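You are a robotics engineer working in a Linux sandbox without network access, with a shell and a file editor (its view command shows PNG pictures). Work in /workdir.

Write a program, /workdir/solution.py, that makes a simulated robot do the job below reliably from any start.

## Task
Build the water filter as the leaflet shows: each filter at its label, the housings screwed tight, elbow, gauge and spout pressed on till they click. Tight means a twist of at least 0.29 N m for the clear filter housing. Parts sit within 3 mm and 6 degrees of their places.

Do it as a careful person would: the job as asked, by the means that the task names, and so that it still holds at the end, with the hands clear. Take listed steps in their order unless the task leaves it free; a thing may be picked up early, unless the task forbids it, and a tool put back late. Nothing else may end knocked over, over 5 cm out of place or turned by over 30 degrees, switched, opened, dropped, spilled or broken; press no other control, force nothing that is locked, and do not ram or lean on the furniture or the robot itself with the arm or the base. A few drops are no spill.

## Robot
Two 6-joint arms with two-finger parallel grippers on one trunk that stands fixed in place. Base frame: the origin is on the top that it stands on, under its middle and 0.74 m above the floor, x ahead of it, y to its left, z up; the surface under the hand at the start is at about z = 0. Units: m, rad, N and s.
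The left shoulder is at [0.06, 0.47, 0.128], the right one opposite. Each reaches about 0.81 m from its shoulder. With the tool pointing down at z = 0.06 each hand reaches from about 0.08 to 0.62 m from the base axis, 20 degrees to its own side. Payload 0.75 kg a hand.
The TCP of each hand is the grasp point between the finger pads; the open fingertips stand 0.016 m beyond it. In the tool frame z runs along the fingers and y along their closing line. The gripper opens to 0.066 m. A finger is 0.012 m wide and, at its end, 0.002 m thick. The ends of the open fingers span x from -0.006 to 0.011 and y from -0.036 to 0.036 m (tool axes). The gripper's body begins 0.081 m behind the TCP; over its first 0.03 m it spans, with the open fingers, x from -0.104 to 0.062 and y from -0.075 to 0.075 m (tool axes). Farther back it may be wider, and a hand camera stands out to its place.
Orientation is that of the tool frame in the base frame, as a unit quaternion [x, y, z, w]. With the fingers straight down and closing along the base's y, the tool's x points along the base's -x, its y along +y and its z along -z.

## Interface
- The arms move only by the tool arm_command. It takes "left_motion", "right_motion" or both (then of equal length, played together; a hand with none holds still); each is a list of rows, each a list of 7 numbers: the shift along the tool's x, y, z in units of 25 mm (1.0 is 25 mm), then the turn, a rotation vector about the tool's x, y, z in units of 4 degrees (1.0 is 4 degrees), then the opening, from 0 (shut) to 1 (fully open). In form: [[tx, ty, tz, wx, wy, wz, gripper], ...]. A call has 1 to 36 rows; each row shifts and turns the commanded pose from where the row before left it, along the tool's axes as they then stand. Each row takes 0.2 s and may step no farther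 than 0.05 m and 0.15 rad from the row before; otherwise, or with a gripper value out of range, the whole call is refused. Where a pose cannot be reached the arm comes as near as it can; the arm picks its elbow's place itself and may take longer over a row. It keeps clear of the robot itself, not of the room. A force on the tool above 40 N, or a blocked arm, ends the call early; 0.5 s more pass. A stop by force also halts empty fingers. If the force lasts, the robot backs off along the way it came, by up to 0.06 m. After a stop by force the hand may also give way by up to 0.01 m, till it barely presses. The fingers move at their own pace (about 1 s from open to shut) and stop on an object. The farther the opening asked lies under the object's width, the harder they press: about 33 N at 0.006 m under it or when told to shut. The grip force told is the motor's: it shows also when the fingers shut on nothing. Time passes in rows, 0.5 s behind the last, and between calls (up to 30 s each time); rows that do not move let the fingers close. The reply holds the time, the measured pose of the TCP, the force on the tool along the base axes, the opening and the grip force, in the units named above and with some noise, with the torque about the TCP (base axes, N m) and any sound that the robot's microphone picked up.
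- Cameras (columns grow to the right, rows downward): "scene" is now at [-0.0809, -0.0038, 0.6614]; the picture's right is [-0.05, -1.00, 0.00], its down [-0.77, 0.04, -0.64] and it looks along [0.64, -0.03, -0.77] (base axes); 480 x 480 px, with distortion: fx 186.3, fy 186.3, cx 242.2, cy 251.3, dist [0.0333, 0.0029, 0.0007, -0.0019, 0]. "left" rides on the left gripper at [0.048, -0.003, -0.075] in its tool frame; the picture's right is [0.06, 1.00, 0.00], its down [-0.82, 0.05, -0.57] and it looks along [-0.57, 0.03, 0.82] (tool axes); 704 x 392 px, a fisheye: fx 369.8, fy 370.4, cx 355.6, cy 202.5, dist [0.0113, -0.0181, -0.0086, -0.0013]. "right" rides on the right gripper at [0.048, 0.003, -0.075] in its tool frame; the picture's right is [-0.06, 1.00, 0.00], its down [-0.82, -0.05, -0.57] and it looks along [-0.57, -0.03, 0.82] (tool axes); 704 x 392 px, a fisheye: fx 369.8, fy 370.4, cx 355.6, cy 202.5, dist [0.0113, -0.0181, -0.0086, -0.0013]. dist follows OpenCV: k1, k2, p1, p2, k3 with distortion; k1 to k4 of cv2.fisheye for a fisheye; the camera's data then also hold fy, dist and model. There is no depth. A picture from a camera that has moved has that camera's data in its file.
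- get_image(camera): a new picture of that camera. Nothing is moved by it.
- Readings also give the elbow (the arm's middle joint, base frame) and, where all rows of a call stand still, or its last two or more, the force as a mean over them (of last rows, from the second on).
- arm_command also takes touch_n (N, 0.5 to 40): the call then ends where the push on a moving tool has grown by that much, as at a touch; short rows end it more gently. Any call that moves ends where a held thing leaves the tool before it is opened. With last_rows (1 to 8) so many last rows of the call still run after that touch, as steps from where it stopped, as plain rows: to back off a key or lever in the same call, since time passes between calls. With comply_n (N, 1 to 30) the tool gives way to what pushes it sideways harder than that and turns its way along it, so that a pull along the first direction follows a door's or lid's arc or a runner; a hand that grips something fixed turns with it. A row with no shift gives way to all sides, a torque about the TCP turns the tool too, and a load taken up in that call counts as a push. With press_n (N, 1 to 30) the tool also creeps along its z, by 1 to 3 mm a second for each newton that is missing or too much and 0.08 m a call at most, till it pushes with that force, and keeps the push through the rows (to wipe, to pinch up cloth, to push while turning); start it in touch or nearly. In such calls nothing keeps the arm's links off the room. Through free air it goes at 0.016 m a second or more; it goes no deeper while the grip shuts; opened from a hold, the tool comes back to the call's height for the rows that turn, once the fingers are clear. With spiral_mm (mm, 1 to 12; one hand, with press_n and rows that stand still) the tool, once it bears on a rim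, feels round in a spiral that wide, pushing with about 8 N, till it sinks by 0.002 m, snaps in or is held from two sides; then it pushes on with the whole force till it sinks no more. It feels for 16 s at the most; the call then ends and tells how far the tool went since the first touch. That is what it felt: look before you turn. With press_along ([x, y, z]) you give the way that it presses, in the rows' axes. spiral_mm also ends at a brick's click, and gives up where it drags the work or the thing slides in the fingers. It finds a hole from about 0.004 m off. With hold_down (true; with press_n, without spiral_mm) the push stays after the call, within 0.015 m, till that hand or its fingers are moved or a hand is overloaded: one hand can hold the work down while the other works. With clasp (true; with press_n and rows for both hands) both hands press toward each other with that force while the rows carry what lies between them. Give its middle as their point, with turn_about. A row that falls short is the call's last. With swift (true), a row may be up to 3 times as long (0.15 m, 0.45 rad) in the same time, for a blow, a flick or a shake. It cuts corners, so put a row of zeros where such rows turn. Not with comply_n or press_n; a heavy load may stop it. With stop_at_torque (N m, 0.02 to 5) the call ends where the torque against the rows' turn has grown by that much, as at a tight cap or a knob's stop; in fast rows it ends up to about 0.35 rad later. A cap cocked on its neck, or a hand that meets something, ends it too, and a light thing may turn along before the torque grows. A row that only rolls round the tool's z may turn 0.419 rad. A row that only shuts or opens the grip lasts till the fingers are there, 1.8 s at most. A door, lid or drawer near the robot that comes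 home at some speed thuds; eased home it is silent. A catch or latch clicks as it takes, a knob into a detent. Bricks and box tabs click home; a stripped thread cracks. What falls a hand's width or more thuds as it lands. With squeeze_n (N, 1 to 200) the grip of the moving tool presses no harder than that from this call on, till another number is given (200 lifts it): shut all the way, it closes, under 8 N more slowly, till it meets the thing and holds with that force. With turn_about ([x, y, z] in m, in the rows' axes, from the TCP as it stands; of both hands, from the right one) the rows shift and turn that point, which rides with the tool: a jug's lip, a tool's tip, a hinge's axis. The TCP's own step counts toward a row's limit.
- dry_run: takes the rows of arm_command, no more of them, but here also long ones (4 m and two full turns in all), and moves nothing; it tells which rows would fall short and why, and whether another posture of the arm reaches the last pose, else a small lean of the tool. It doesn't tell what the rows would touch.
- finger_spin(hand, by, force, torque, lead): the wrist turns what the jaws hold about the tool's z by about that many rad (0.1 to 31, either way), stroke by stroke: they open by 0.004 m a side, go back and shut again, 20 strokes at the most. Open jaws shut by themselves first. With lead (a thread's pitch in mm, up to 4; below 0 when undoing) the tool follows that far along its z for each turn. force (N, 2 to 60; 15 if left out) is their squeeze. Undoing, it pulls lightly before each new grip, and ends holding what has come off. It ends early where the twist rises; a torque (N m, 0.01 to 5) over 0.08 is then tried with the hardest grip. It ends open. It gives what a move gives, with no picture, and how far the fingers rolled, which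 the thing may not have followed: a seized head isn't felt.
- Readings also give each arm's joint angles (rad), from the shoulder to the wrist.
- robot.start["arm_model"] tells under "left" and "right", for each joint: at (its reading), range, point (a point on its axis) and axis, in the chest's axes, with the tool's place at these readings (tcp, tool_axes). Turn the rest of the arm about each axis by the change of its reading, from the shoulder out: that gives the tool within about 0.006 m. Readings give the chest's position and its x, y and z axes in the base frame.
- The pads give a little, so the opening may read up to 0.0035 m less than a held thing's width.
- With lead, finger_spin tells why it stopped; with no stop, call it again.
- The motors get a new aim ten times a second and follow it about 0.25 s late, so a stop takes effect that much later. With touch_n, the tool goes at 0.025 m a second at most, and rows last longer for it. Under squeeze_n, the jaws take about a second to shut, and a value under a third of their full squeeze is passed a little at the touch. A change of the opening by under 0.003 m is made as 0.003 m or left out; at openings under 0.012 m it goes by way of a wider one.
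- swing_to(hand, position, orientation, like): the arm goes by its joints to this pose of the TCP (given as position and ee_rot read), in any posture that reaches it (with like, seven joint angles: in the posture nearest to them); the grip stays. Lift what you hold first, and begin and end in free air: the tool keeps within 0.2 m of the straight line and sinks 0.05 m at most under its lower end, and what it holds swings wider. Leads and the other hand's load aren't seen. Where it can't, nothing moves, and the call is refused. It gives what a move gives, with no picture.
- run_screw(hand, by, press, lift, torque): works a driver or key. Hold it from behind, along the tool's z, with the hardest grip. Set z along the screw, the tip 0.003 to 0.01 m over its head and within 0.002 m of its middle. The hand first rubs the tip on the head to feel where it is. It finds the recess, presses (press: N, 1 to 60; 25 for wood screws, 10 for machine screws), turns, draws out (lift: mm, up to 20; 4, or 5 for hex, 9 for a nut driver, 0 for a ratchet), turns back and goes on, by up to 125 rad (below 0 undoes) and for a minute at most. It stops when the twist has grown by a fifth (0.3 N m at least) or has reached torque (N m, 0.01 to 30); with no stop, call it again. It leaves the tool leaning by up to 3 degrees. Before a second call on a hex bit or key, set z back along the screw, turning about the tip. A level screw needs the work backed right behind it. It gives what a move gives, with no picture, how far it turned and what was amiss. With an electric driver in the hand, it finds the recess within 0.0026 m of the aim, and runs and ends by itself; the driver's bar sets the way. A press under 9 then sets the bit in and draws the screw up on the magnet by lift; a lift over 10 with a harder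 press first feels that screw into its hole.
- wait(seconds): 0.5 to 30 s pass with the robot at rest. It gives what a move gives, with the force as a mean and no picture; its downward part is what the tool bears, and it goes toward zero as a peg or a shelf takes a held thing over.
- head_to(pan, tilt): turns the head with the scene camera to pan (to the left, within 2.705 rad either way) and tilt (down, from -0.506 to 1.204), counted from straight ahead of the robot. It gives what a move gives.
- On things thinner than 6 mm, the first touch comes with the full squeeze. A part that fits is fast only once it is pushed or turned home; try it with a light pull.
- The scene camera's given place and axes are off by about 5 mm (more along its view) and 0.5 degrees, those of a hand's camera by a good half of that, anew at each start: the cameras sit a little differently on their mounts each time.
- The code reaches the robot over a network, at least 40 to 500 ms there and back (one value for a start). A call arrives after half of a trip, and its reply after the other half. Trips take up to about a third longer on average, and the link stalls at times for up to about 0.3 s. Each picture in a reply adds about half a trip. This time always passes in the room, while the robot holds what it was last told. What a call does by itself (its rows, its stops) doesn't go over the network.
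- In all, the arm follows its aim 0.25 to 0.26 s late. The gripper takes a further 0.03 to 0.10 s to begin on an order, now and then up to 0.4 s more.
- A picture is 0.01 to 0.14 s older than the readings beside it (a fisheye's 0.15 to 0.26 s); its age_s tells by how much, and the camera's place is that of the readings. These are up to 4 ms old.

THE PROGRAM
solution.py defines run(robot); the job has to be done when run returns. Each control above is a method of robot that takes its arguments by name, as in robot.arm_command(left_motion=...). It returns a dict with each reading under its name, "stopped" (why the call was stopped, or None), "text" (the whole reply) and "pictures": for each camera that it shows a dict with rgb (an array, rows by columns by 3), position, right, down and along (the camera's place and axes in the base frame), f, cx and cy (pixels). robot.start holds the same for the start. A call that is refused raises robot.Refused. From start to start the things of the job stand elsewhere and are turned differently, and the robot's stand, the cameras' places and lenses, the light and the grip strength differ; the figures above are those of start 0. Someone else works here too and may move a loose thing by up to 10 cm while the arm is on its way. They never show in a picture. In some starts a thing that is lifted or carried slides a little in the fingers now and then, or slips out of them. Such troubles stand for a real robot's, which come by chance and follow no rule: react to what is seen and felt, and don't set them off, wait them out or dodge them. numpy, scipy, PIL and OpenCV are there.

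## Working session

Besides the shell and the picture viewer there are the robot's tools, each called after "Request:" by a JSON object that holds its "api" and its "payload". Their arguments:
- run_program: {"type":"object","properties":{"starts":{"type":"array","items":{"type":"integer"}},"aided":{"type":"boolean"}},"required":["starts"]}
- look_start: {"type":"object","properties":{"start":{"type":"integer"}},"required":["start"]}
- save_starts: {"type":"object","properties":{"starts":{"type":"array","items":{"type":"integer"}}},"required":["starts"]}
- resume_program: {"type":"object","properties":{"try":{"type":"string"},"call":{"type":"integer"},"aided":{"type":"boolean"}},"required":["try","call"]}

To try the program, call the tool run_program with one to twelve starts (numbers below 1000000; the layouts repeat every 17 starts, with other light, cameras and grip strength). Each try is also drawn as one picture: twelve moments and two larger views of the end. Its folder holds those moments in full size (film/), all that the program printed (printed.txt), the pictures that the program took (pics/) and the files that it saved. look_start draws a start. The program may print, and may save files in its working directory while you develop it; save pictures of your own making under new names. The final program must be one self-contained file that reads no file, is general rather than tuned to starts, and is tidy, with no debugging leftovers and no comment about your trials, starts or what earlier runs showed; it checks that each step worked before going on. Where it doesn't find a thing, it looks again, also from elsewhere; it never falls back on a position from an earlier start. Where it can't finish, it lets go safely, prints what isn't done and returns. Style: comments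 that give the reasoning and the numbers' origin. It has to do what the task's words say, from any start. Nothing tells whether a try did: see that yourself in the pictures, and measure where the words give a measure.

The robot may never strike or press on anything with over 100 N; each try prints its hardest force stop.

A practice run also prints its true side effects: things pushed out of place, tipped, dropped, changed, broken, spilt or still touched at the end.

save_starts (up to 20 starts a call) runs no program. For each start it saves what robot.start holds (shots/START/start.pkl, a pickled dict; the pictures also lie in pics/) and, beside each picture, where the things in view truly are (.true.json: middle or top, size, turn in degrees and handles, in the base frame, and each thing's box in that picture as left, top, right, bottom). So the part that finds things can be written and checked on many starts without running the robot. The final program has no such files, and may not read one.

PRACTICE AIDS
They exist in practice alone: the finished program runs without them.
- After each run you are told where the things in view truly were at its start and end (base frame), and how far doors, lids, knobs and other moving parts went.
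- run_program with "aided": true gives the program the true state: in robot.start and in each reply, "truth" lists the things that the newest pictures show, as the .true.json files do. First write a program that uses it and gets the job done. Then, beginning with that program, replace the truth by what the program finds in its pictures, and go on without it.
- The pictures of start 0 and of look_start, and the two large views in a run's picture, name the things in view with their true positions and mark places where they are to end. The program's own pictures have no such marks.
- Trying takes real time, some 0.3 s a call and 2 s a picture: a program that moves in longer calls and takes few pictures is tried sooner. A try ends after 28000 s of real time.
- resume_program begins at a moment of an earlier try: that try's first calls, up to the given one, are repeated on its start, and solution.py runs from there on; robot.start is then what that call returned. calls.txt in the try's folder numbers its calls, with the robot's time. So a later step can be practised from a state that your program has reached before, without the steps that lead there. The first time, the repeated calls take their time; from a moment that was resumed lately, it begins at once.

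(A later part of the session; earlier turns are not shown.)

```bash
cd /workdir && cat src/50_lookout.py
```

```text
# ------------------------------------------------------------------ finding things

FLOOR, RAILS = 4 * MM, 12 * MM                         # what parts rest on in a tray
# How large an arm's errors are likely to be (see Arm), from the robot's description.
LIKELY_ERRORS = np.array([20, 15, 15, 50, 40, 15, 8, 8, 3, 7, 7, 7, 4, 4, 4, 6, 6, 3]) / 1000
# Views of the base that between them move every joint: the point looked at along the base (m),
# span (m), elevation, azimuth from the shoulder's direction, and the camera's roll (degrees).
CALIBRATION_VIEWS = [(0, 0.30, 68, 0, 0), (0, 0.19, 78, 0, 120), (0.05, 0.18, 32, 50, 0),
                     (0, 0.18, 20, 0, 0), (-0.05, 0.18, 32, -50, 0), (0, 0.17, 78, 0, -120)]
# The base's sockets look alike: one may be taken for its neighbour, and the row for its reverse.
MIX_UPS = (shift(np.array([[0], [-0.09], [0.09]])) @ turn("z", [0, np.pi])).reshape(-1, 4, 4)
LEFT_OVER = spread(3, 2, 0.4, 0.6)                     # of the arms' errors, after the calibration


def span_of(half, step):
    return np.linspace(-half, half, 2 * int(round(half / step)) + 1)


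def by_colour(colours):
    """The indices of the white, the black and the orange one among three colours."""
    logs = np.log(colours)
    orange = np.argmax(logs[:, 0] - logs[:, 2])
    black, white = [k for k in np.argsort(logs.sum(1)) if k != orange]
    return white, black, orange


class Lookout(Room):
    """Finds the things, and keeps track of them."""

    def __init__(self, robot):
        super().__init__(robot)
        self.base, self.leaflet = Thing("base", BASE), Thing("leaflet", LEAFLET)
        self.trays = [Thing("left tray", LEFT_TRAY), Thing("right tray", RIGHT_TRAY)]
        self.rings, self.filters, self.housings = (
            [Thing(name, kind) for _ in SOCKETS]
            for name, kind in (("ring", RING), ("filter", FILTER), ("housing", HOUSING)))
        self.fittings = [Thing("elbow", ELBOW), Thing("gauge", GAUGE), Thing("spout", SPOUT)]
        self.things = [self.base, self.leaflet, *self.trays, *self.rings, *self.filters,
                       *self.housings, *self.fittings]
        self.mounted = set()                           # what has been put on the base
        self.astray = set()                            # what isn't where it was last seen
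        self.labels = None                             # their colours

    def look(self, arm):
        picture = self.link.call("get_image", camera=arm.side)["pictures"][arm.side]
        tool = arm.tool_at(arm.unchain(camera_pose(picture) @ inverse(arm.mount)))
        view = View(picture, tool @ arm.eye(),
                    [apply(tool, finger(side, arm.reading("finger_gap"))) for side in (1, -1)])
        view.screens = self.other(arm).solids()
        return view

    def best_fit(self, thing, guesses, loose, views, reaches, expected=None):
        """Fit from each guess and leave the thing at the best result; gives that fit."""
        results = []
        for guess in guesses:
            thing.pose = guess
            subject = thing, guess if expected is None else expected, loose
            results.append((fit([subject], views, self.things, reaches), thing.pose))
        result, thing.pose = max(results, key=lambda result: result[0][0])
        return result

    # ---- the large things, and the arms' errors

    def overview(self):
        """Base, trays and leaflet, to about a centimetre, from the scene camera."""
        for arm in self.arms:
            self.park(arm)
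        picture = self.link.call("get_image", camera="scene")["pictures"]["scene"]
        views = [View(picture, camera_pose(picture))]
        spots = shift(*lattice(np.arange(0.1, 0.6, 0.006), span_of(0.4, 0.006)).T)
        sockets = best_poses(BASE.core, spots, views, 6 * MM, 20)
        choices = {self.base: (sockets[:, None] @ turn("z", span_of(np.pi, 0.09))).reshape(-1, 4, 4)}
        for thing, x, y in zip([*self.trays, self.leaflet], (0.35, 0.35, 0.6), (0.35, -0.35, 0)):
            grid = lattice(x + span_of(0.15, 0.01), y + span_of(0.2, 0.01), span_of(0.35, 0.07))
            choices[thing] = shift(*grid.T[:2]) @ turn("z", grid[:, 2])
        for thing, poses in choices.items():
            guesses = best_poses(thing.kind.edges, poses, views, 8 * MM, 3)
            if thing is self.base:
                guesses = (guesses[:, None] @ MIX_UPS).reshape(-1, 4, 4)
            share = self.best_fit(thing, guesses, spread(10, 0.01, 0.01, 3), views, (3, 2))[0]
            SEEN("overview", thing, share)  #DEV
            if share < 0.3:
                thing.pose = None
                raise Trouble(f"the {thing.name} isn't in sight")
        self.unseen = [box((-125, 125), (-105, 105), (0, TALLEST), tray.pose) for tray in self.trays]

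    def calibrate(self):
        """Find both arms' errors from views of the base, whose shape is known."""
        sightings, colours, first = [], [], self.base.pose
        for arm, outward in zip(self.arms, (1, -1)):
            bearing = np.arctan2(*(self.base.place - arm.shoulder)[1::-1]) / DEG
            seen = 0
            for along, span, elevation, azimuth, roll in CALIBRATION_VIEWS:
                marks = apply(self.base.pose, [(along, 0, PIN * MM)])
                if self.face(arm, marks, span, elevation, bearing - outward * azimuth,
                             outward * roll, self.base):
                    view, guess = self.look(arm), self.base.pose
                    share, covariance = self.find_base(view, (0.11, 0.04, 0.025)[min(seen, 2)])
                    SEEN("calibration", self.base, share)  #DEV
                    if share > 0.45:
                        seen += 1
                        covariance += np.diag(spread(0.3, 0.3, 0.08, 0.08) ** 2)   # the arm's play
                        sightings.append((arm, arm.q, inverse(view.pose) @ self.base.pose,
                                          np.linalg.cholesky(inverse(covariance)).T))
                        labels = apply(self.base.pose, np.c_[LABELS, [PLATE] * 3] * MM)
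                        colours.append(self.colours_at(labels, view))
                        self.explain(sightings, first)
                    else:
                        self.base.pose = guess
            if seen < 5:
                raise Trouble(f"the {arm.side} hand's camera didn't find the base")
            self.park(arm)
        self.labels = np.nanmedian(colours, 0)
        for thing in (*self.trays, self.leaflet):      # the scene camera misplaced these alike
            thing.pose = shift(*(self.base.pose - first)[:3, 3]) @ thing.pose
        SEEN("calibrated", self.base)  #DEV
        LOG("labels", self.labels.round().tolist())  #DEV

    def find_base(self, view, half):
        steps = span_of(half, 0.004)
        poses = nudge(self.base.pose, lattice(steps, steps, [0], [0], [0], span_of(0.09, 0.03)))
        guesses = distinct(best_poses(BASE.edges, poses, [view], 4 * MM, 600), half / 4, 5)
        self.best_fit(self.base, guesses, spread(10, 10, 3, 3), [view], (14, 10, 6))
        return self.best_fit(self.base, [self.base.pose], spread(10, 10, 3, 3), [view], (4, 3))[:2]

    def explain(self, sightings, first):
        """Set the arms' errors and the base's place so that all sightings agree."""
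        likely = np.r_[LIKELY_ERRORS, LIKELY_ERRORS, 0.015, 0.015, 0.03]

        def misfit(values):
            self.arms[0].errors, self.arms[1].errors, (x, y, yaw) = np.split(values * likely, [18, 36])
            self.base.pose = nudge(first, [x, y, 0, 0, 0, yaw])
            misses = [values]
            for arm, q, base, weight in sightings:
                misses.append(weight @ difference(arm.tool_at(q) @ arm.eye() @ base, self.base.pose))
            return np.concatenate(misses)

        values = np.zeros(len(likely))
        for _ in range(3):
            misses = misfit(values)
            slopes = np.transpose([misfit(step) - misses for step in values + 1e-4 * np.eye(39)]) / 1e-4
            values = values - np.linalg.lstsq(slopes, misses, rcond=None)[0]
        worst = np.abs(misfit(values)).max()
        LOG("  misfit %.1f" % worst, norm(misfit(values)[39:].reshape(-1, 6)).round(1))  #DEV
        if worst > 10:
            misfit(0 * values)
            raise Trouble("the views of the base disagree; it may have been moved")

    def colours_at(self, points, view):
        """NaN for points that are hidden."""
        pixels = view.project(points)[None]
        screens = view.screens + [solid for thing in self.things for solid in thing.solids()]
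        shown = (sample(view.clear, pixels)[0] > 0) & in_sight(points, view.pose[:3, 3], screens)
        return np.where(shown[:, None], sample(view.colour, pixels)[0], np.nan)

    # ---- the parts

    def views_round(self, arm, place, turned=0):
        """Three steep views of a place, so that nothing stays hidden behind a neighbour."""
        bearing = np.arctan2(*(place - arm.shoulder)[1::-1]) / DEG
        return [self.look(arm) for azimuth in np.sign(arm.shoulder[1]) * np.array([95, 0, -95])
                if self.face(arm, [[*place[:2], 0.03]], 0.32, 68, bearing + azimuth + turned)]

    def masked(self, views, thing):
        """The views, less what the tall parts in front of a thing hide."""
        return [view.without(skin([solid]) for other in self.filters + self.housings
                             if other is not thing for solid in other.solids(opaque=True))
                for view in views]

    def search(self, thing, views, place, half):
        """Look for a part round a place, where no other is known to be. Gives whether it's found,
        and then moves the cameras so that they agree on it."""
        kind, last, masked = thing.kind, thing.pose, self.masked(views, thing)
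        heights = [FLOOR / 2] + [RAILS] * (kind is RING)
        spots = lattice(place[0] + span_of(half, 0.004), place[1] + span_of(half, 0.004), heights)
        for other in self.things:
            if other is not thing and other.pose is not None and other not in self.trays:
                spots = spots[norm(spots[:, :2] - other.place[:2]) > 0.028]
        poses, results = best_poses(kind.core, shift(*spots.T), masked, 3 * MM, 400), []
        if not kind.round:
            poses = (poses[:, None] @ AROUND).reshape(-1, 4, 4)
            poses = best_poses(kind.edges, poses, masked, 3 * MM, 600)
        for pose in distinct(poses, 0.015, 7):
            thing.pose = home_in(kind.core, pose, masked, spread(2, 1, kind.lean, 0), (2.5, 1.5))
            if not kind.round:
                thing.pose = home_in(kind.edges, best_turn(kind, thing.pose, masked), masked,
                                     spread(1, 1, kind.lean / 2, 4), (2.5, 1.5))
            share, _, cameras = fit([(thing, thing.pose, spread(3, 2, kind.lean, 4))], views,
                                    self.things, (4, 3, 2))
            contrast = score(kind.edges, thing.pose[None], map(View.at, masked, cameras), 1.5 * MM)[0]
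            results.append((share * contrast, thing.pose, cameras))
        merit, thing.pose, cameras = max(results, key=lambda result: result[0])
        SEEN("search", thing, merit)  #DEV
        if merit < 0.27:                               # a part gives 0.32 to 0.85, clutter under 0.25
            thing.pose = last
            return False
        views[:] = map(View.at, views, cameras)
        return True

    def find(self, arm, lot, place):
        """Find these parts round a place; those not seen are sought from elsewhere, more widely."""
        self.park(self.other(arm))
        seen = []
        for turned, half in ((0, 0.14), (35, 0.2), (-35, 0.26)):
            views = self.views_round(arm, place, turned)
            lot = [thing for thing in lot if not (views and self.search(thing, views, place, half))]
            seen += views
            if not lot:
                return seen
        raise Trouble(f"the {lot[0].name} wasn't found")

    def survey(self):
        """Find every part, tall ones first, and put the filters in the order of the labels."""
        for thing in self.things[4:]:
            thing.pose = None
        views = self.find(self.arms[1], self.filters + self.fittings[::-1], self.trays[1].place)
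        colours = [self.filter_colour(thing, views) for thing in self.filters]
        order = dict(zip(by_colour(self.labels), by_colour(colours)))
        self.filters = [self.filters[order[socket]] for socket in range(len(SOCKETS))]
        LOG("colours", np.round(colours).tolist(), order)  #DEV
        self.find(self.arms[0], self.housings + self.rings, self.trays[0].place)
        self.unseen = []

    def filter_colour(self, thing, views):
        """The colour of its wall, where that faces a camera."""
        colours = []
        for view in views:
            toward = view.pose[:2, 3] - thing.place[:2]
            if norm(toward) > 0.05:
                points = thing.place + lattice(*unit(toward)[:, None] * 19, range(30, 90, 10)) * MM
                colours += list(self.colours_at(points, view))
        if np.isnan(colours).all():
            raise Trouble("a filter's colour doesn't show")
        return np.nanmedian(colours, 0)

    # ---- close looks

    def register(self, views):
        """Put the base where the first view that shows it has it, and the others in line with that."""
        old, seen = self.base.pose, {}
        for view in views:
            edges = visible_edges(self.base, view, self.things)
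            if len(edges) > 20:
                guesses = old, home_in(edges, on_table(old), [view], LEFT_OVER, (3, 1.5))
                share = self.best_fit(self.base, guesses, LEFT_OVER, [view], (7, 4, 3), on_table(old))[0]
                SEEN("    register %d" % len(edges), self.base, share)  #DEV
                if share > 0.45:
                    seen[view] = self.base.pose
                self.base.pose = old
        if not seen:
            self.astray.add(self.base)
            raise Trouble("the base isn't where it was")
        self.move_base(next(iter(seen.values())))
        return [view.at(self.base.pose @ inverse(seen.get(view, self.base.pose)) @ view.pose)
                for view in views]

    def move_base(self, pose):
        for thing in self.mounted - {arm.held for arm in self.arms}:
            thing.pose = pose @ self.on_base(thing)
        self.base.pose = pose

    def seat(self, spot, height):
        return self.base.pose @ shift(*np.r_[spot, height] * MM)

    def on_base(self, thing):
        return inverse(self.base.pose) @ thing.pose

    def inspect(self, thing, arm, loose):
        """Measure a part that is close before a hand's camera, within about loose of where it is
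        thought to be. Over the base, that is measured along with it, so that the arms' errors
        drop out; there the other camera helps, if it is looking that way."""
        views, below = [self.look(arm)], np.r_[thing.place[:2], PLATE * MM]
        over_base = distance(below, self.base.solids()) < 5 * MM
        if over_base:
            if self.other(arm).sees(below):
                views.append(self.look(self.other(arm)))
            views = self.register(views)
        expected = thing.pose
        for loose in (loose, 2.5 * loose):
            guesses = expected, home_in(thing.kind.edges, expected, views, loose, (4, 2.5, 1.5))
            share = self.best_fit(thing, guesses, loose, views, (7, 4, 3), expected)[0]
            if over_base and share > 0.3:
                old = self.base.pose
                share = fit([(thing, expected, loose), (self.base, on_table(old), LEFT_OVER)],
                            views, self.things, (5, 3), LEFT_OVER)[0]
                found, base, self.base.pose = thing.pose, self.base.pose, old
                self.move_base(base)
                thing.pose = found
            SEEN("   inspect %d" % len(views), thing, share, self.base)  #DEV
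            if share > 0.4:
                if arm.held is thing:
                    arm.hold = inverse(arm.tool) @ thing.pose
                return
        thing.pose = expected
        self.astray.add(thing)
        raise Trouble(f"the {thing.name} isn't where it should be")
```

```bash
cd /workdir && cat src/55_hands.py src/60_job.py
```

```text
# ------------------------------------------------------------------ handling

BACK = shift(z=-45 * MM)                               # from a grip to where the hand looks at it
LIFT = 25 * MM                                         # frees a part of its rails, peg or pin
TIPS = (5.5 * MM, 0, TIP)                              # where the fingers' ends press
IN_HAND = spread(2, 2, 2, 3)                           # how a part may have settled in the grip


def cheapest(costs, what):
    costs = np.array(costs)
    if not np.isfinite(costs.min()):
        raise Trouble(f"no way to {what}")
    return np.unravel_index(costs.argmin(), costs.shape)


class Hands(Lookout):
    """Gripping, carrying, turning and pressing. A grip is (index of Kind.grips, side)."""

    def holder(self, thing):
        return next((arm for arm in self.arms if arm.held is thing), None)

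    # ---- choosing grips

    def tool_costs(self, arm, tools, gap, solids, rise=0.0):
        """What it costs to be at these poses, so far above them, and drawn back from them."""
        postures = [arm.joints_for(shift(z=z) @ tools) for z in {0.0, rise}]
        cost = np.max([self.effort(arm, q) for q in postures], 0)
        cost = self.crowd(cost, arm, postures, solids, gap)
        return self.crowd(cost, arm, [arm.joints_near(tools @ BACK)], solids, OPEN)

    def grip_costs(self, arm, thing, pose, rise=0.0, solids=()):
        """By grip and by turn about its axis, for the part at a pose."""
        solids = self.solids(thing) + list(solids)
        return np.array([self.tool_costs(arm, pose @ AROUND @ grip, gap, solids, rise)
                         for grip, gap in zip(thing.kind.grips, thing.kind.gaps)])

    def relay_spots(self, thing):
        """Where a part can change hands: on free table, or in the air if it can't stand."""
        if thing.kind is SPOUT:
            return [shift(x, 0, 0.2) for x in (0.25, 0.35)]
        spots = lattice(np.arange(0.1, 0.5, 0.02), span_of(0.16, 0.02), [0.0])
        room = distance(spots + 0.02 * UP, self.solids(thing)[1:], 0.1)
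        far = np.max([norm(spots - arm.shoulder * [1, 1, 0]) for arm in self.arms], 0)
        inside = np.any([(np.abs(apply(inverse(tray.pose), spots)) < [0.14, 0.11, 1]).all(1)
                         for tray in self.trays], 0)
        free = (room > 0.04) & ~inside
        return distinct(shift(*spots[free][np.argsort((far - room)[free])].T), 0.07, 3)

    def plan_carry(self, thing, seat, rise):
        """The first leg of a part's cheapest way to its seat: the arm, its grip, where it takes
        the part (None for the seat), and turned by how many steps. Costs are by grip, turn, side."""
        kind, holder = thing.kind, self.holder(thing)
        turned = (np.arange(24)[:, None] + kind.sides) % 24
        awkward = kind.awkward[:, None, None]
        # A fitting that is put on askew has to be turned on its nipple afterwards.
        askew = np.abs(wrap(np.arange(24) * AZIMUTH_STEP))[:, None] * 1.5 * (not kind.round)
        take, give, ways = {}, {}, []
        for arm in self.arms:
            costs = np.full((len(kind.grips), 24), np.inf)
            if arm is holder:
                costs[arm.grip] = 0
            elif not holder:
                costs = self.grip_costs(arm, thing, thing.pose, LIFT)
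            elif kind is SPOUT:
                costs = self.grip_costs(arm, thing, thing.pose, 0.0, holder.solids()) + 2
            take[arm] = costs[:, turned[:1]] + awkward
            give[arm] = self.grip_costs(arm, thing, seat, rise)[:, turned] + askew
            ways.append((take[arm] + give[arm], arm, None))
        if min(way[0].min() for way in ways) > 12:
            for spot in self.relay_spots(thing):
                there = {arm: self.grip_costs(arm, thing, spot, LIFT)[:, turned] for arm in self.arms}
                for first, second in itertools.product(self.arms, self.arms):
                    if first is not second or kind is not SPOUT:
                        onward = there[second] + awkward + give[second].min(1, keepdims=True)
                        ways.append((take[first] + there[first] + 6 + onward.min((0, 2))[:, None],
                                     first, spot))
        way, grip, steps, side = cheapest([way[0] for way in ways], f"carry the {thing.name}")
        LOG(" plan", thing.name, ways[way][1].side, "grip", grip, kind.sides[side], "turn", steps, "" if way < 2 else "RELAY %s" % (ways[way][2][:3, 3] / MM), np.array([way[0].min() for way in ways]))  #DEV
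        return ways[way][1], (grip, kind.sides[side]), ways[way][2], steps

    def plan_turn(self, thing, angle):
        """The arm and grip for turning a part where it stands, and how far one stroke goes."""
        kind, steps = thing.kind, round(abs(angle) / AZIMUTH_STEP)
        made = np.arange(min(steps, 23) + 1)
        runs = (kind.sides[:, None] + made * (1 if angle > 0 else -1)) % 24
        strokes, ways = np.r_[np.inf if steps else 1, steps / made[1:]], []
        for arm in self.arms:
            costs = self.grip_costs(arm, thing, thing.pose)[:, runs]
            q = arm.joints_near(thing.pose @ AROUND @ kind.grips[:, None])[:, runs]
            costs[..., 1:][np.abs(np.diff(q, axis=2)).max(-1) > 0.7] = np.inf     # a joint's end
            ways.append(np.maximum.accumulate(costs, 2) + 3 * kind.awkward[:, None, None]
                        + (0.5 if kind.round else 3) * strokes)
        arm, grip, side, made = cheapest(ways, f"turn the {thing.name}")
        stroke = angle if made == steps else np.copysign(made * AZIMUTH_STEP, angle)
        LOG(" plan turn", thing.name, self.arms[arm].side, "grip", grip, kind.sides[side], "stroke %.0f of %.0f" % (stroke / DEG, angle / DEG), np.min(ways, (1, 2, 3)))  #DEV
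        return self.arms[arm], (grip, kind.sides[side]), stroke

    # ---- taking hold and letting go

    def arrive(self, arm, thing, tools, place=None):
        """Go to the first of the poses that the hand is to take. The other hand keeps clear of
        them all; with a place on the base, it watches that from the side."""
        postures, other = arm.joints_near(np.array(tools)), self.other(arm)
        coming = [solid for q in postures for solid in arm.burdened(q)]

        def watch():
            marks = np.r_[place[:2], 0] + lattice([-15, 15], [-15, 15], [SOCKET + 4]) * MM
            self.face(other, marks, 0.19, 32, subject=thing, coming=coming)

        if place is not None:
            watch()
        if other.held is not thing:
            self.make_room(arm, postures)
        self.go(arm, postures[0])
        if place is not None and not other.sees(place):
            watch()

    def come_to(self, arm, thing, tools):
        """Stop short of the first of these poses, and look at the part."""
        self.arrive(arm, thing, [*tools[[0, -1]] @ BACK, *tools],
                    thing.place if thing in self.mounted else None)
        self.inspect(thing, arm, spread(3, 2, thing.kind.lean, 4))

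    def grasp(self, arm, thing, grip, stroke=0.0):
        """Take hold of a part, with room to turn it by stroke."""
        kind, (index, side) = thing.kind, grip
        on_part = AROUND[side] @ kind.grips[index]
        turns = turn("z", np.linspace(0, stroke, int(np.ceil(abs(stroke) / 0.6)) + 1))
        self.come_to(arm, thing, thing.pose @ turns @ on_part)
        tool = thing.pose @ on_part
        if kind.gaps[index] < OPEN:
            arm.jaws(kind.gaps[index])
        arm.line(shift(z=2 * MM) @ tool @ shift(z=-28 * MM))
        arm.line(shift(z=2 * MM) @ tool, 7 * MM)
        if arm.creep(tool) > 3 * MM:
            raise Trouble(f"the fingers met something on their way to the {thing.name}")
        gap = arm.jaws(0, squeeze_n=200)
        LOG("  gripped gap %.1f" % (gap / MM), arm.reading("gripper_force"), arm.reading("wrist_force"))  #DEV
        if abs(gap - kind.widths[index]) > 3 * MM:
            raise Trouble(f"the fingers didn't close on the {thing.name}")
        giver = self.holder(thing)
        arm.held, arm.hold, arm.grip = thing, inverse(arm.tool) @ thing.pose, grip
        if giver:
            self.release(giver)

    @staticmethod
    def release(arm):
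        """Open only as far as there is room, and draw back to where the camera sees the part."""
        if arm.held:
            gap, arm.held = arm.held.kind.gaps[arm.grip[0]], None
            arm.jaws(gap)
        arm.line(arm.tool @ BACK, 10 * MM)
        arm.jaws(OPEN)

    # ---- carrying

    def set_down(self, arm, pose):
        thing = arm.held
        self.arrive(arm, thing, [shift(z=LIFT) @ pose @ inverse(arm.hold), pose @ inverse(arm.hold)])
        self.inspect(thing, arm, IN_HAND)
        arm.creep(shift(z=6 * MM) @ pose @ inverse(arm.hold), across=2 * MM, height=2 * MM)
        arm.creep(shift(z=-2 * MM) @ pose @ inverse(arm.hold), across=4 * MM, step=3 * MM)
        self.release(arm)

    def deliver(self, thing, spot, stations, depth):
        """Take a part to a spot on the base and let it down to depth. It is lined up by sight at
        each of the stations, heights just over where it has to fit (all in mm). Gives the arm."""
        def seat(height, steps=0):
            return self.seat(spot, height) @ AROUND[steps]

        hover = stations[0] + 10
        for _ in range(3):
            arm, grip, relay, steps = self.plan_carry(thing, seat(depth), (hover - depth) * MM)
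            if arm.held is not thing:
                standing = not self.holder(thing)
                self.grasp(arm, thing, grip)
                if standing:
                    thing.stood = thing.pose
                    arm.line(shift(z=LIFT) @ arm.tool, 7 * MM)
            if relay is None:
                break
            if thing.kind is SPOUT:
                self.arrive(arm, thing, [relay @ AROUND[steps] @ inverse(arm.hold)])
            else:
                self.set_down(arm, relay @ AROUND[steps])
        else:
            raise Trouble(f"the {thing.name} didn't get within reach of its place")

        def tool(height):
            return seat(height, steps) @ inverse(arm.hold)

        self.arrive(arm, thing, [tool(hover), tool(depth), tool(depth) @ BACK], seat(PLATE)[:3, 3])
        self.inspect(thing, arm, IN_HAND)
        for station in stations:
            for _ in range(3):
                arm.creep(tool(station), arm.hold[:3, 3], across=0.6 * MM)
                self.inspect(thing, arm, IN_HAND / 2)
                miss = thing.place - seat(station)[:3, 3]
                LOG("  station", station, "miss", miss / MM)  #DEV
                if norm(miss[:2]) < 1 * MM and abs(miss[2]) < 2 * MM:
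                    break
            if arm.creep(tool(max(station - 9, depth)), arm.hold[:3, 3], 3 * MM, step=3 * MM) > 3 * MM:
                raise Trouble(f"the {thing.name} caught on an edge")
        if arm.creep(tool(depth), arm.hold[:3, 3], 3 * MM, step=5 * MM) > 3 * MM:
            raise Trouble(f"the {thing.name} didn't go down")
        self.mounted.add(thing)
        self.release(arm)
        return arm

    # ---- pressing

    def reach_over(self, thing, point, gap, costs=0):
        """Bring the fingertips, gap apart, to a point over a part (mm on the base).
        costs: by the hand's azimuth on the base. Gives the arm and the tool's pose."""
        touches = (shift(*np.multiply(point, MM)) @ AROUND
                   @ np.array([[pinch((0, 0, 0), 0, tilt, pad=TIPS)] for tilt in TILTS]))
        solids = self.solids(thing, self.base)
        arm, tilt, side = cheapest(
            [self.tool_costs(arm, self.base.pose @ touches, gap, solids, -15 * MM)
             + TILTS[:, None] / 20 + costs for arm in self.arms], f"press on the {thing.name}")
        arm, touch = self.arms[arm], touches[tilt, side]
        LOG(" reach over", thing.name, arm.side, tilt, side)  #DEV
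        self.come_to(arm, thing, (self.base.pose @ touch)[None])
        arm.jaws(gap)
        arm.line(shift(z=3 * MM) @ self.base.pose @ touch, 10 * MM)
        arm.creep(self.base.pose @ touch, TIPS, 0.8 * MM, 2 * MM)
        return arm

    def press(self, arm, point, give):
        """Bear down harder and harder till it clicks, or till the fingers have slid by give.
        Push fits take 24 N at most, and a reading of 40 N would stop the arm."""
        start = arm.tool
        for force in range(6, 32, 3):
            sunk = (start - arm.tool)[2, 3]
            if self.link.clicked or sunk > give or norm(arm.reading("wrist_force")) > 34:
                break
            arm.play([arm.bearing_down(arm.joints_near(shift(z=-sunk) @ start), point, force)], 2)
            LOG("    press", force, (arm.tool - start)[:3, 3] / MM, arm.reading("wrist_force"))  #DEV
        arm.play([arm.q])


# ------------------------------------------------------------------ the job

PITCH = 3 * MM                                         # of the housings' thread
THREAD, HOME = 47, 38                                  # a housing's foot on the thread, and on its ring
TIGHT = 0.29                                           # N m, from the task
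FRICTION = 0.08                                        # N m: the most that the wrist's own adds to that
TRIES = 5


class Job(Hands):
    """The leaflet's steps. Each goes on from how things stand, so it can be tried again."""

    def check(self, thing, spot, height):
        """A part has to sit within 3 mm and 6 degrees; the pictures tell it to about 0.5 mm."""
        pose = self.on_base(thing)
        off = max(norm(pose[:2, 3] / MM - spot), pose[2, 3] / MM - height)
        askew = max(lean_of(pose), 0 if thing.kind.round else abs(yaw_of(pose)))
        LOG("  check", thing.name, pose[:3, 3] / MM - [*spot, height], "askew %.1f" % (askew / DEG))  #DEV
        return off < 2.5 and askew < 5 * DEG

    def seat_ring(self, ring, spot):
        """The finger inside the ring can't pass the socket, so the ring is let go just over it.
        It mostly sticks on the way down, tilted; then the open fingers push it home."""
        somewhere = spread(2, 6, 10, 1)
        if ring not in self.mounted:
            arm = self.deliver(ring, spot, [PIN + 3, SOCKET + 2], SOCKET + 2)
            ring.pose = self.seat(spot, PLATE + 7)
            self.inspect(ring, arm, somewhere)
        for _ in range(3):
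            if self.check(ring, spot, PLATE):
                return
            pose = self.on_base(ring)
            if norm(pose[:2, 3] / MM - spot) > 8:
                self.mounted.discard(ring)
                raise Trouble("the ring missed its socket")
            across_slope = np.abs(AROUND[:, :3, 0] @ pose[:3, 2])
            arm = self.reach_over(ring, (*spot, SOCKET + 6), 50.5 * MM, 15 * across_slope)
            down = shift(z=(PLATE + 3) * MM - apply(inverse(self.base.pose) @ arm.tool, [TIPS])[0, 2])
            arm.creep(down @ arm.tool, TIPS, 2 * MM, step=6 * MM)
            arm.line(shift(z=20 * MM) @ arm.tool, 7 * MM)
            self.release(arm)
            ring.pose = self.seat(spot, PLATE)
            self.inspect(ring, arm, somewhere)
        raise Trouble("the ring doesn't lie flat")

    def seat_filter(self, thing, spot):
        self.mounted.discard(thing)
        arm = self.deliver(thing, spot, [PIN + 4], SOCKET)
        self.inspect(thing, arm, IN_HAND / 2)
        if not self.check(thing, spot, SOCKET):
            raise Trouble("the filter doesn't sit on its pin")

    def screw_on(self, housing, spot):
        """Three turns clockwise take a housing from the thread's start down to its ring."""
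        if housing not in self.mounted:
            self.deliver(housing, spot, [SOCKET + 105, SOCKET + 4], THREAD)
        housing.pose = self.seat(spot, np.clip(self.on_base(housing)[2, 3] / MM, HOME, THREAD))
        arm, grip, stroke = self.plan_turn(housing, -6 * np.pi)
        self.grasp(arm, housing, grip, stroke)
        start, axis, turned, twist = arm.tool, housing.place, 0, 0
        drop = max(self.on_base(housing)[2, 3] - HOME * MM, 0)
        while True:
            # The stop comes 0.25 s late; with this squeeze the fingers slip before harm is done.
            path = [arm.bearing_down(q, axis, 6) for q in arm.arc(axis, stroke)]
            arm.play(path[:1], squeeze_n=20)
            stopped = arm.play(path, stop_at_torque=0.15)
            turned += abs(stroke)
            LOG("  stroke %.1f" % turned, (arm.tool - start)[:3, 3] / MM, arm.reading("wrist_force"), arm.reading("moment") * 100)  #DEV
            if stopped:
                twist = self.wring(arm, axis)
            arm.play([arm.q])
            if stopped or turned > 10 * np.pi:
                break
            arm.jaws(OPEN)
            arm.follow(arm.arc(axis, -stroke)[1:])
            arm.creep(shift(z=-min(PITCH * turned / (2 * np.pi), drop)) @ start, height=2 * MM)
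            arm.jaws(0, squeeze_n=20)
        self.release(arm)
        housing.pose = self.seat(spot, HOME)
        self.inspect(housing, arm, spread(1, 3, 1, 1))
        if not self.check(housing, spot, HOME):
            raise Trouble("the housing isn't down on its ring")
        if twist < TIGHT + FRICTION:
            raise Trouble("the housing isn't tight")
        self.base.kind.edges = np.vstack([self.base.kind.edges,          # in place of the socket that it hides
                                          put(shift(*np.r_[spot, HOME] * MM), COLLAR)])

    @staticmethod
    def wring(arm, axis):
        """Twist on with the full grip, by about 0.1 N m a step, to well over tight or till the
        fingers slip. Gives the most that was read."""
        arm.jaws(0, squeeze_n=200)
        twist = 0
        for q in [arm.arc(axis, -angle)[-1] for angle in np.arange(0.02, 0.2, 0.012)]:
            arm.play([arm.bearing_down(q, axis, 4)], 2)
            moment = arm.reading("moment")
            twist = max(twist, min(abs(moment[2]), abs(moment @ arm.tool[:3, 2])))
            LOG("    wring", moment * 100, "%.2f" % twist)  #DEV
            if twist > TIGHT + 2.5 * FRICTION:
                break
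        return twist

    def press_on(self, fitting, spot):
        """A fitting turns on its nipple until it has clicked, and not after. So it is pressed in
        the grip that has turned it right; if that slips, the shut fingers press on its top."""
        if fitting not in self.mounted:
            self.inspect(fitting, self.deliver(fitting, spot, [NIPPLE + 4], PLATE + 2), IN_HAND)
        for _ in range(6):
            arm, grip, stroke = self.plan_turn(fitting, -yaw_of(self.on_base(fitting)))
            self.grasp(arm, fitting, grip, stroke)
            for _ in range(4):
                if abs(stroke) > 1.5 * DEG and not self.link.clicked:
                    arm.follow(arm.arc(fitting.place, stroke)[1:], 2)
                self.inspect(fitting, arm, IN_HAND)
                stroke = -yaw_of(self.on_base(fitting))
                if not 1.5 * DEG < abs(stroke) < 10 * DEG:
                    break
            if abs(stroke) < 3 * DEG:
                self.press(arm, fitting.place, (16 if fitting.kind is SPOUT else 5) * MM)
            self.release(arm)
            self.inspect(fitting, arm, IN_HAND)
            if (not self.link.clicked and fitting.kind is not SPOUT
                    and abs(yaw_of(self.on_base(fitting))) < 3.5 * DEG):
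                arm = self.reach_over(fitting, (*spot, PLATE + fitting.kind.height / MM + 4), 0)
                self.press(arm, fitting.place, 12 * MM)
                self.release(arm)
                self.inspect(fitting, arm, IN_HAND)
            if self.link.clicked:
                self.check(fitting, spot, PLATE)  #DEV
                if abs(yaw_of(self.on_base(fitting))) < 6 * DEG:
                    return
                raise Trouble(f"the {fitting.name} has clicked, but doesn't look straight")
        raise Trouble(f"the {fitting.name} didn't click")

    def recover(self):
        """After a trouble: keep what is carried, let go of the rest, and find what is astray."""
        for arm in self.arms:
            thing = arm.held
            loose = thing and thing not in self.mounted
            if loose and abs(arm.reading("finger_gap") - thing.kind.widths[arm.grip[0]]) < 3 * MM:
                self.astray.discard(thing)
                arm.line(shift(z=LIFT) @ arm.tool, 7 * MM)
            elif thing or arm.gap < OPEN:
                if loose:
                    self.astray.add(thing)
                arm.jaws(min(arm.reading("finger_gap") + 10 * MM, OPEN))
                self.release(arm)
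        for thing in list(self.astray):
            if thing is not self.base and thing not in self.mounted:
                arm = min(self.arms, key=lambda arm: norm(arm.shoulder - thing.place))
                self.find(arm, [thing], thing.place)
            self.astray.discard(thing)

    def steps(self):
        yield "find base, trays and leaflet", self.overview, ()
        yield "calibrate the arms", self.calibrate, ()
        yield "find the parts", self.survey, ()
        for name, step, things in (("ring", self.seat_ring, self.rings),
                                   ("filter", self.seat_filter, self.filters),
                                   ("housing", self.screw_on, self.housings)):
            for number, (thing, spot) in enumerate(zip(things, SOCKETS), 1):
                yield f"{name} {number}", step, (thing, spot)
        for fitting, spot in zip(self.fittings, NIPPLES):
            yield fitting.name, self.press_on, (fitting, spot)

    def attempt(self, name, step, arguments):
        self.link.clicked = False
        for trial in range(TRIES):
            LOG("STEP", name, trial)  #DEV
            self.whim = 1.0 * trial
            try:
                self.recover()
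                step(*arguments)
                return True
            except Trouble as trouble:
                print(f"{name}: {trouble}")
                LOG("TROUBLE", trouble)  #DEV
        return False

    def withdraw(self):
        """Put back what is still held, and take the hands clear."""
        for arm in sorted(self.arms, key=lambda arm: not arm.held):
            try:
                if arm.held and arm.held not in self.mounted:
                    self.set_down(arm, arm.held.stood)
                elif arm.gap < OPEN:
                    self.release(arm)
                self.park(arm)
            except Trouble as trouble:
                print(f"withdrawing: {trouble}")


def run(robot):
    job = Job(robot)
    steps = job.steps()
    for step in steps:
        if not job.attempt(*step):
            print("Not done:", ", ".join(name for name, _, _ in (step, *steps)))
            break
    else:
        print("The water filter is built.")
    job.withdraw()
```

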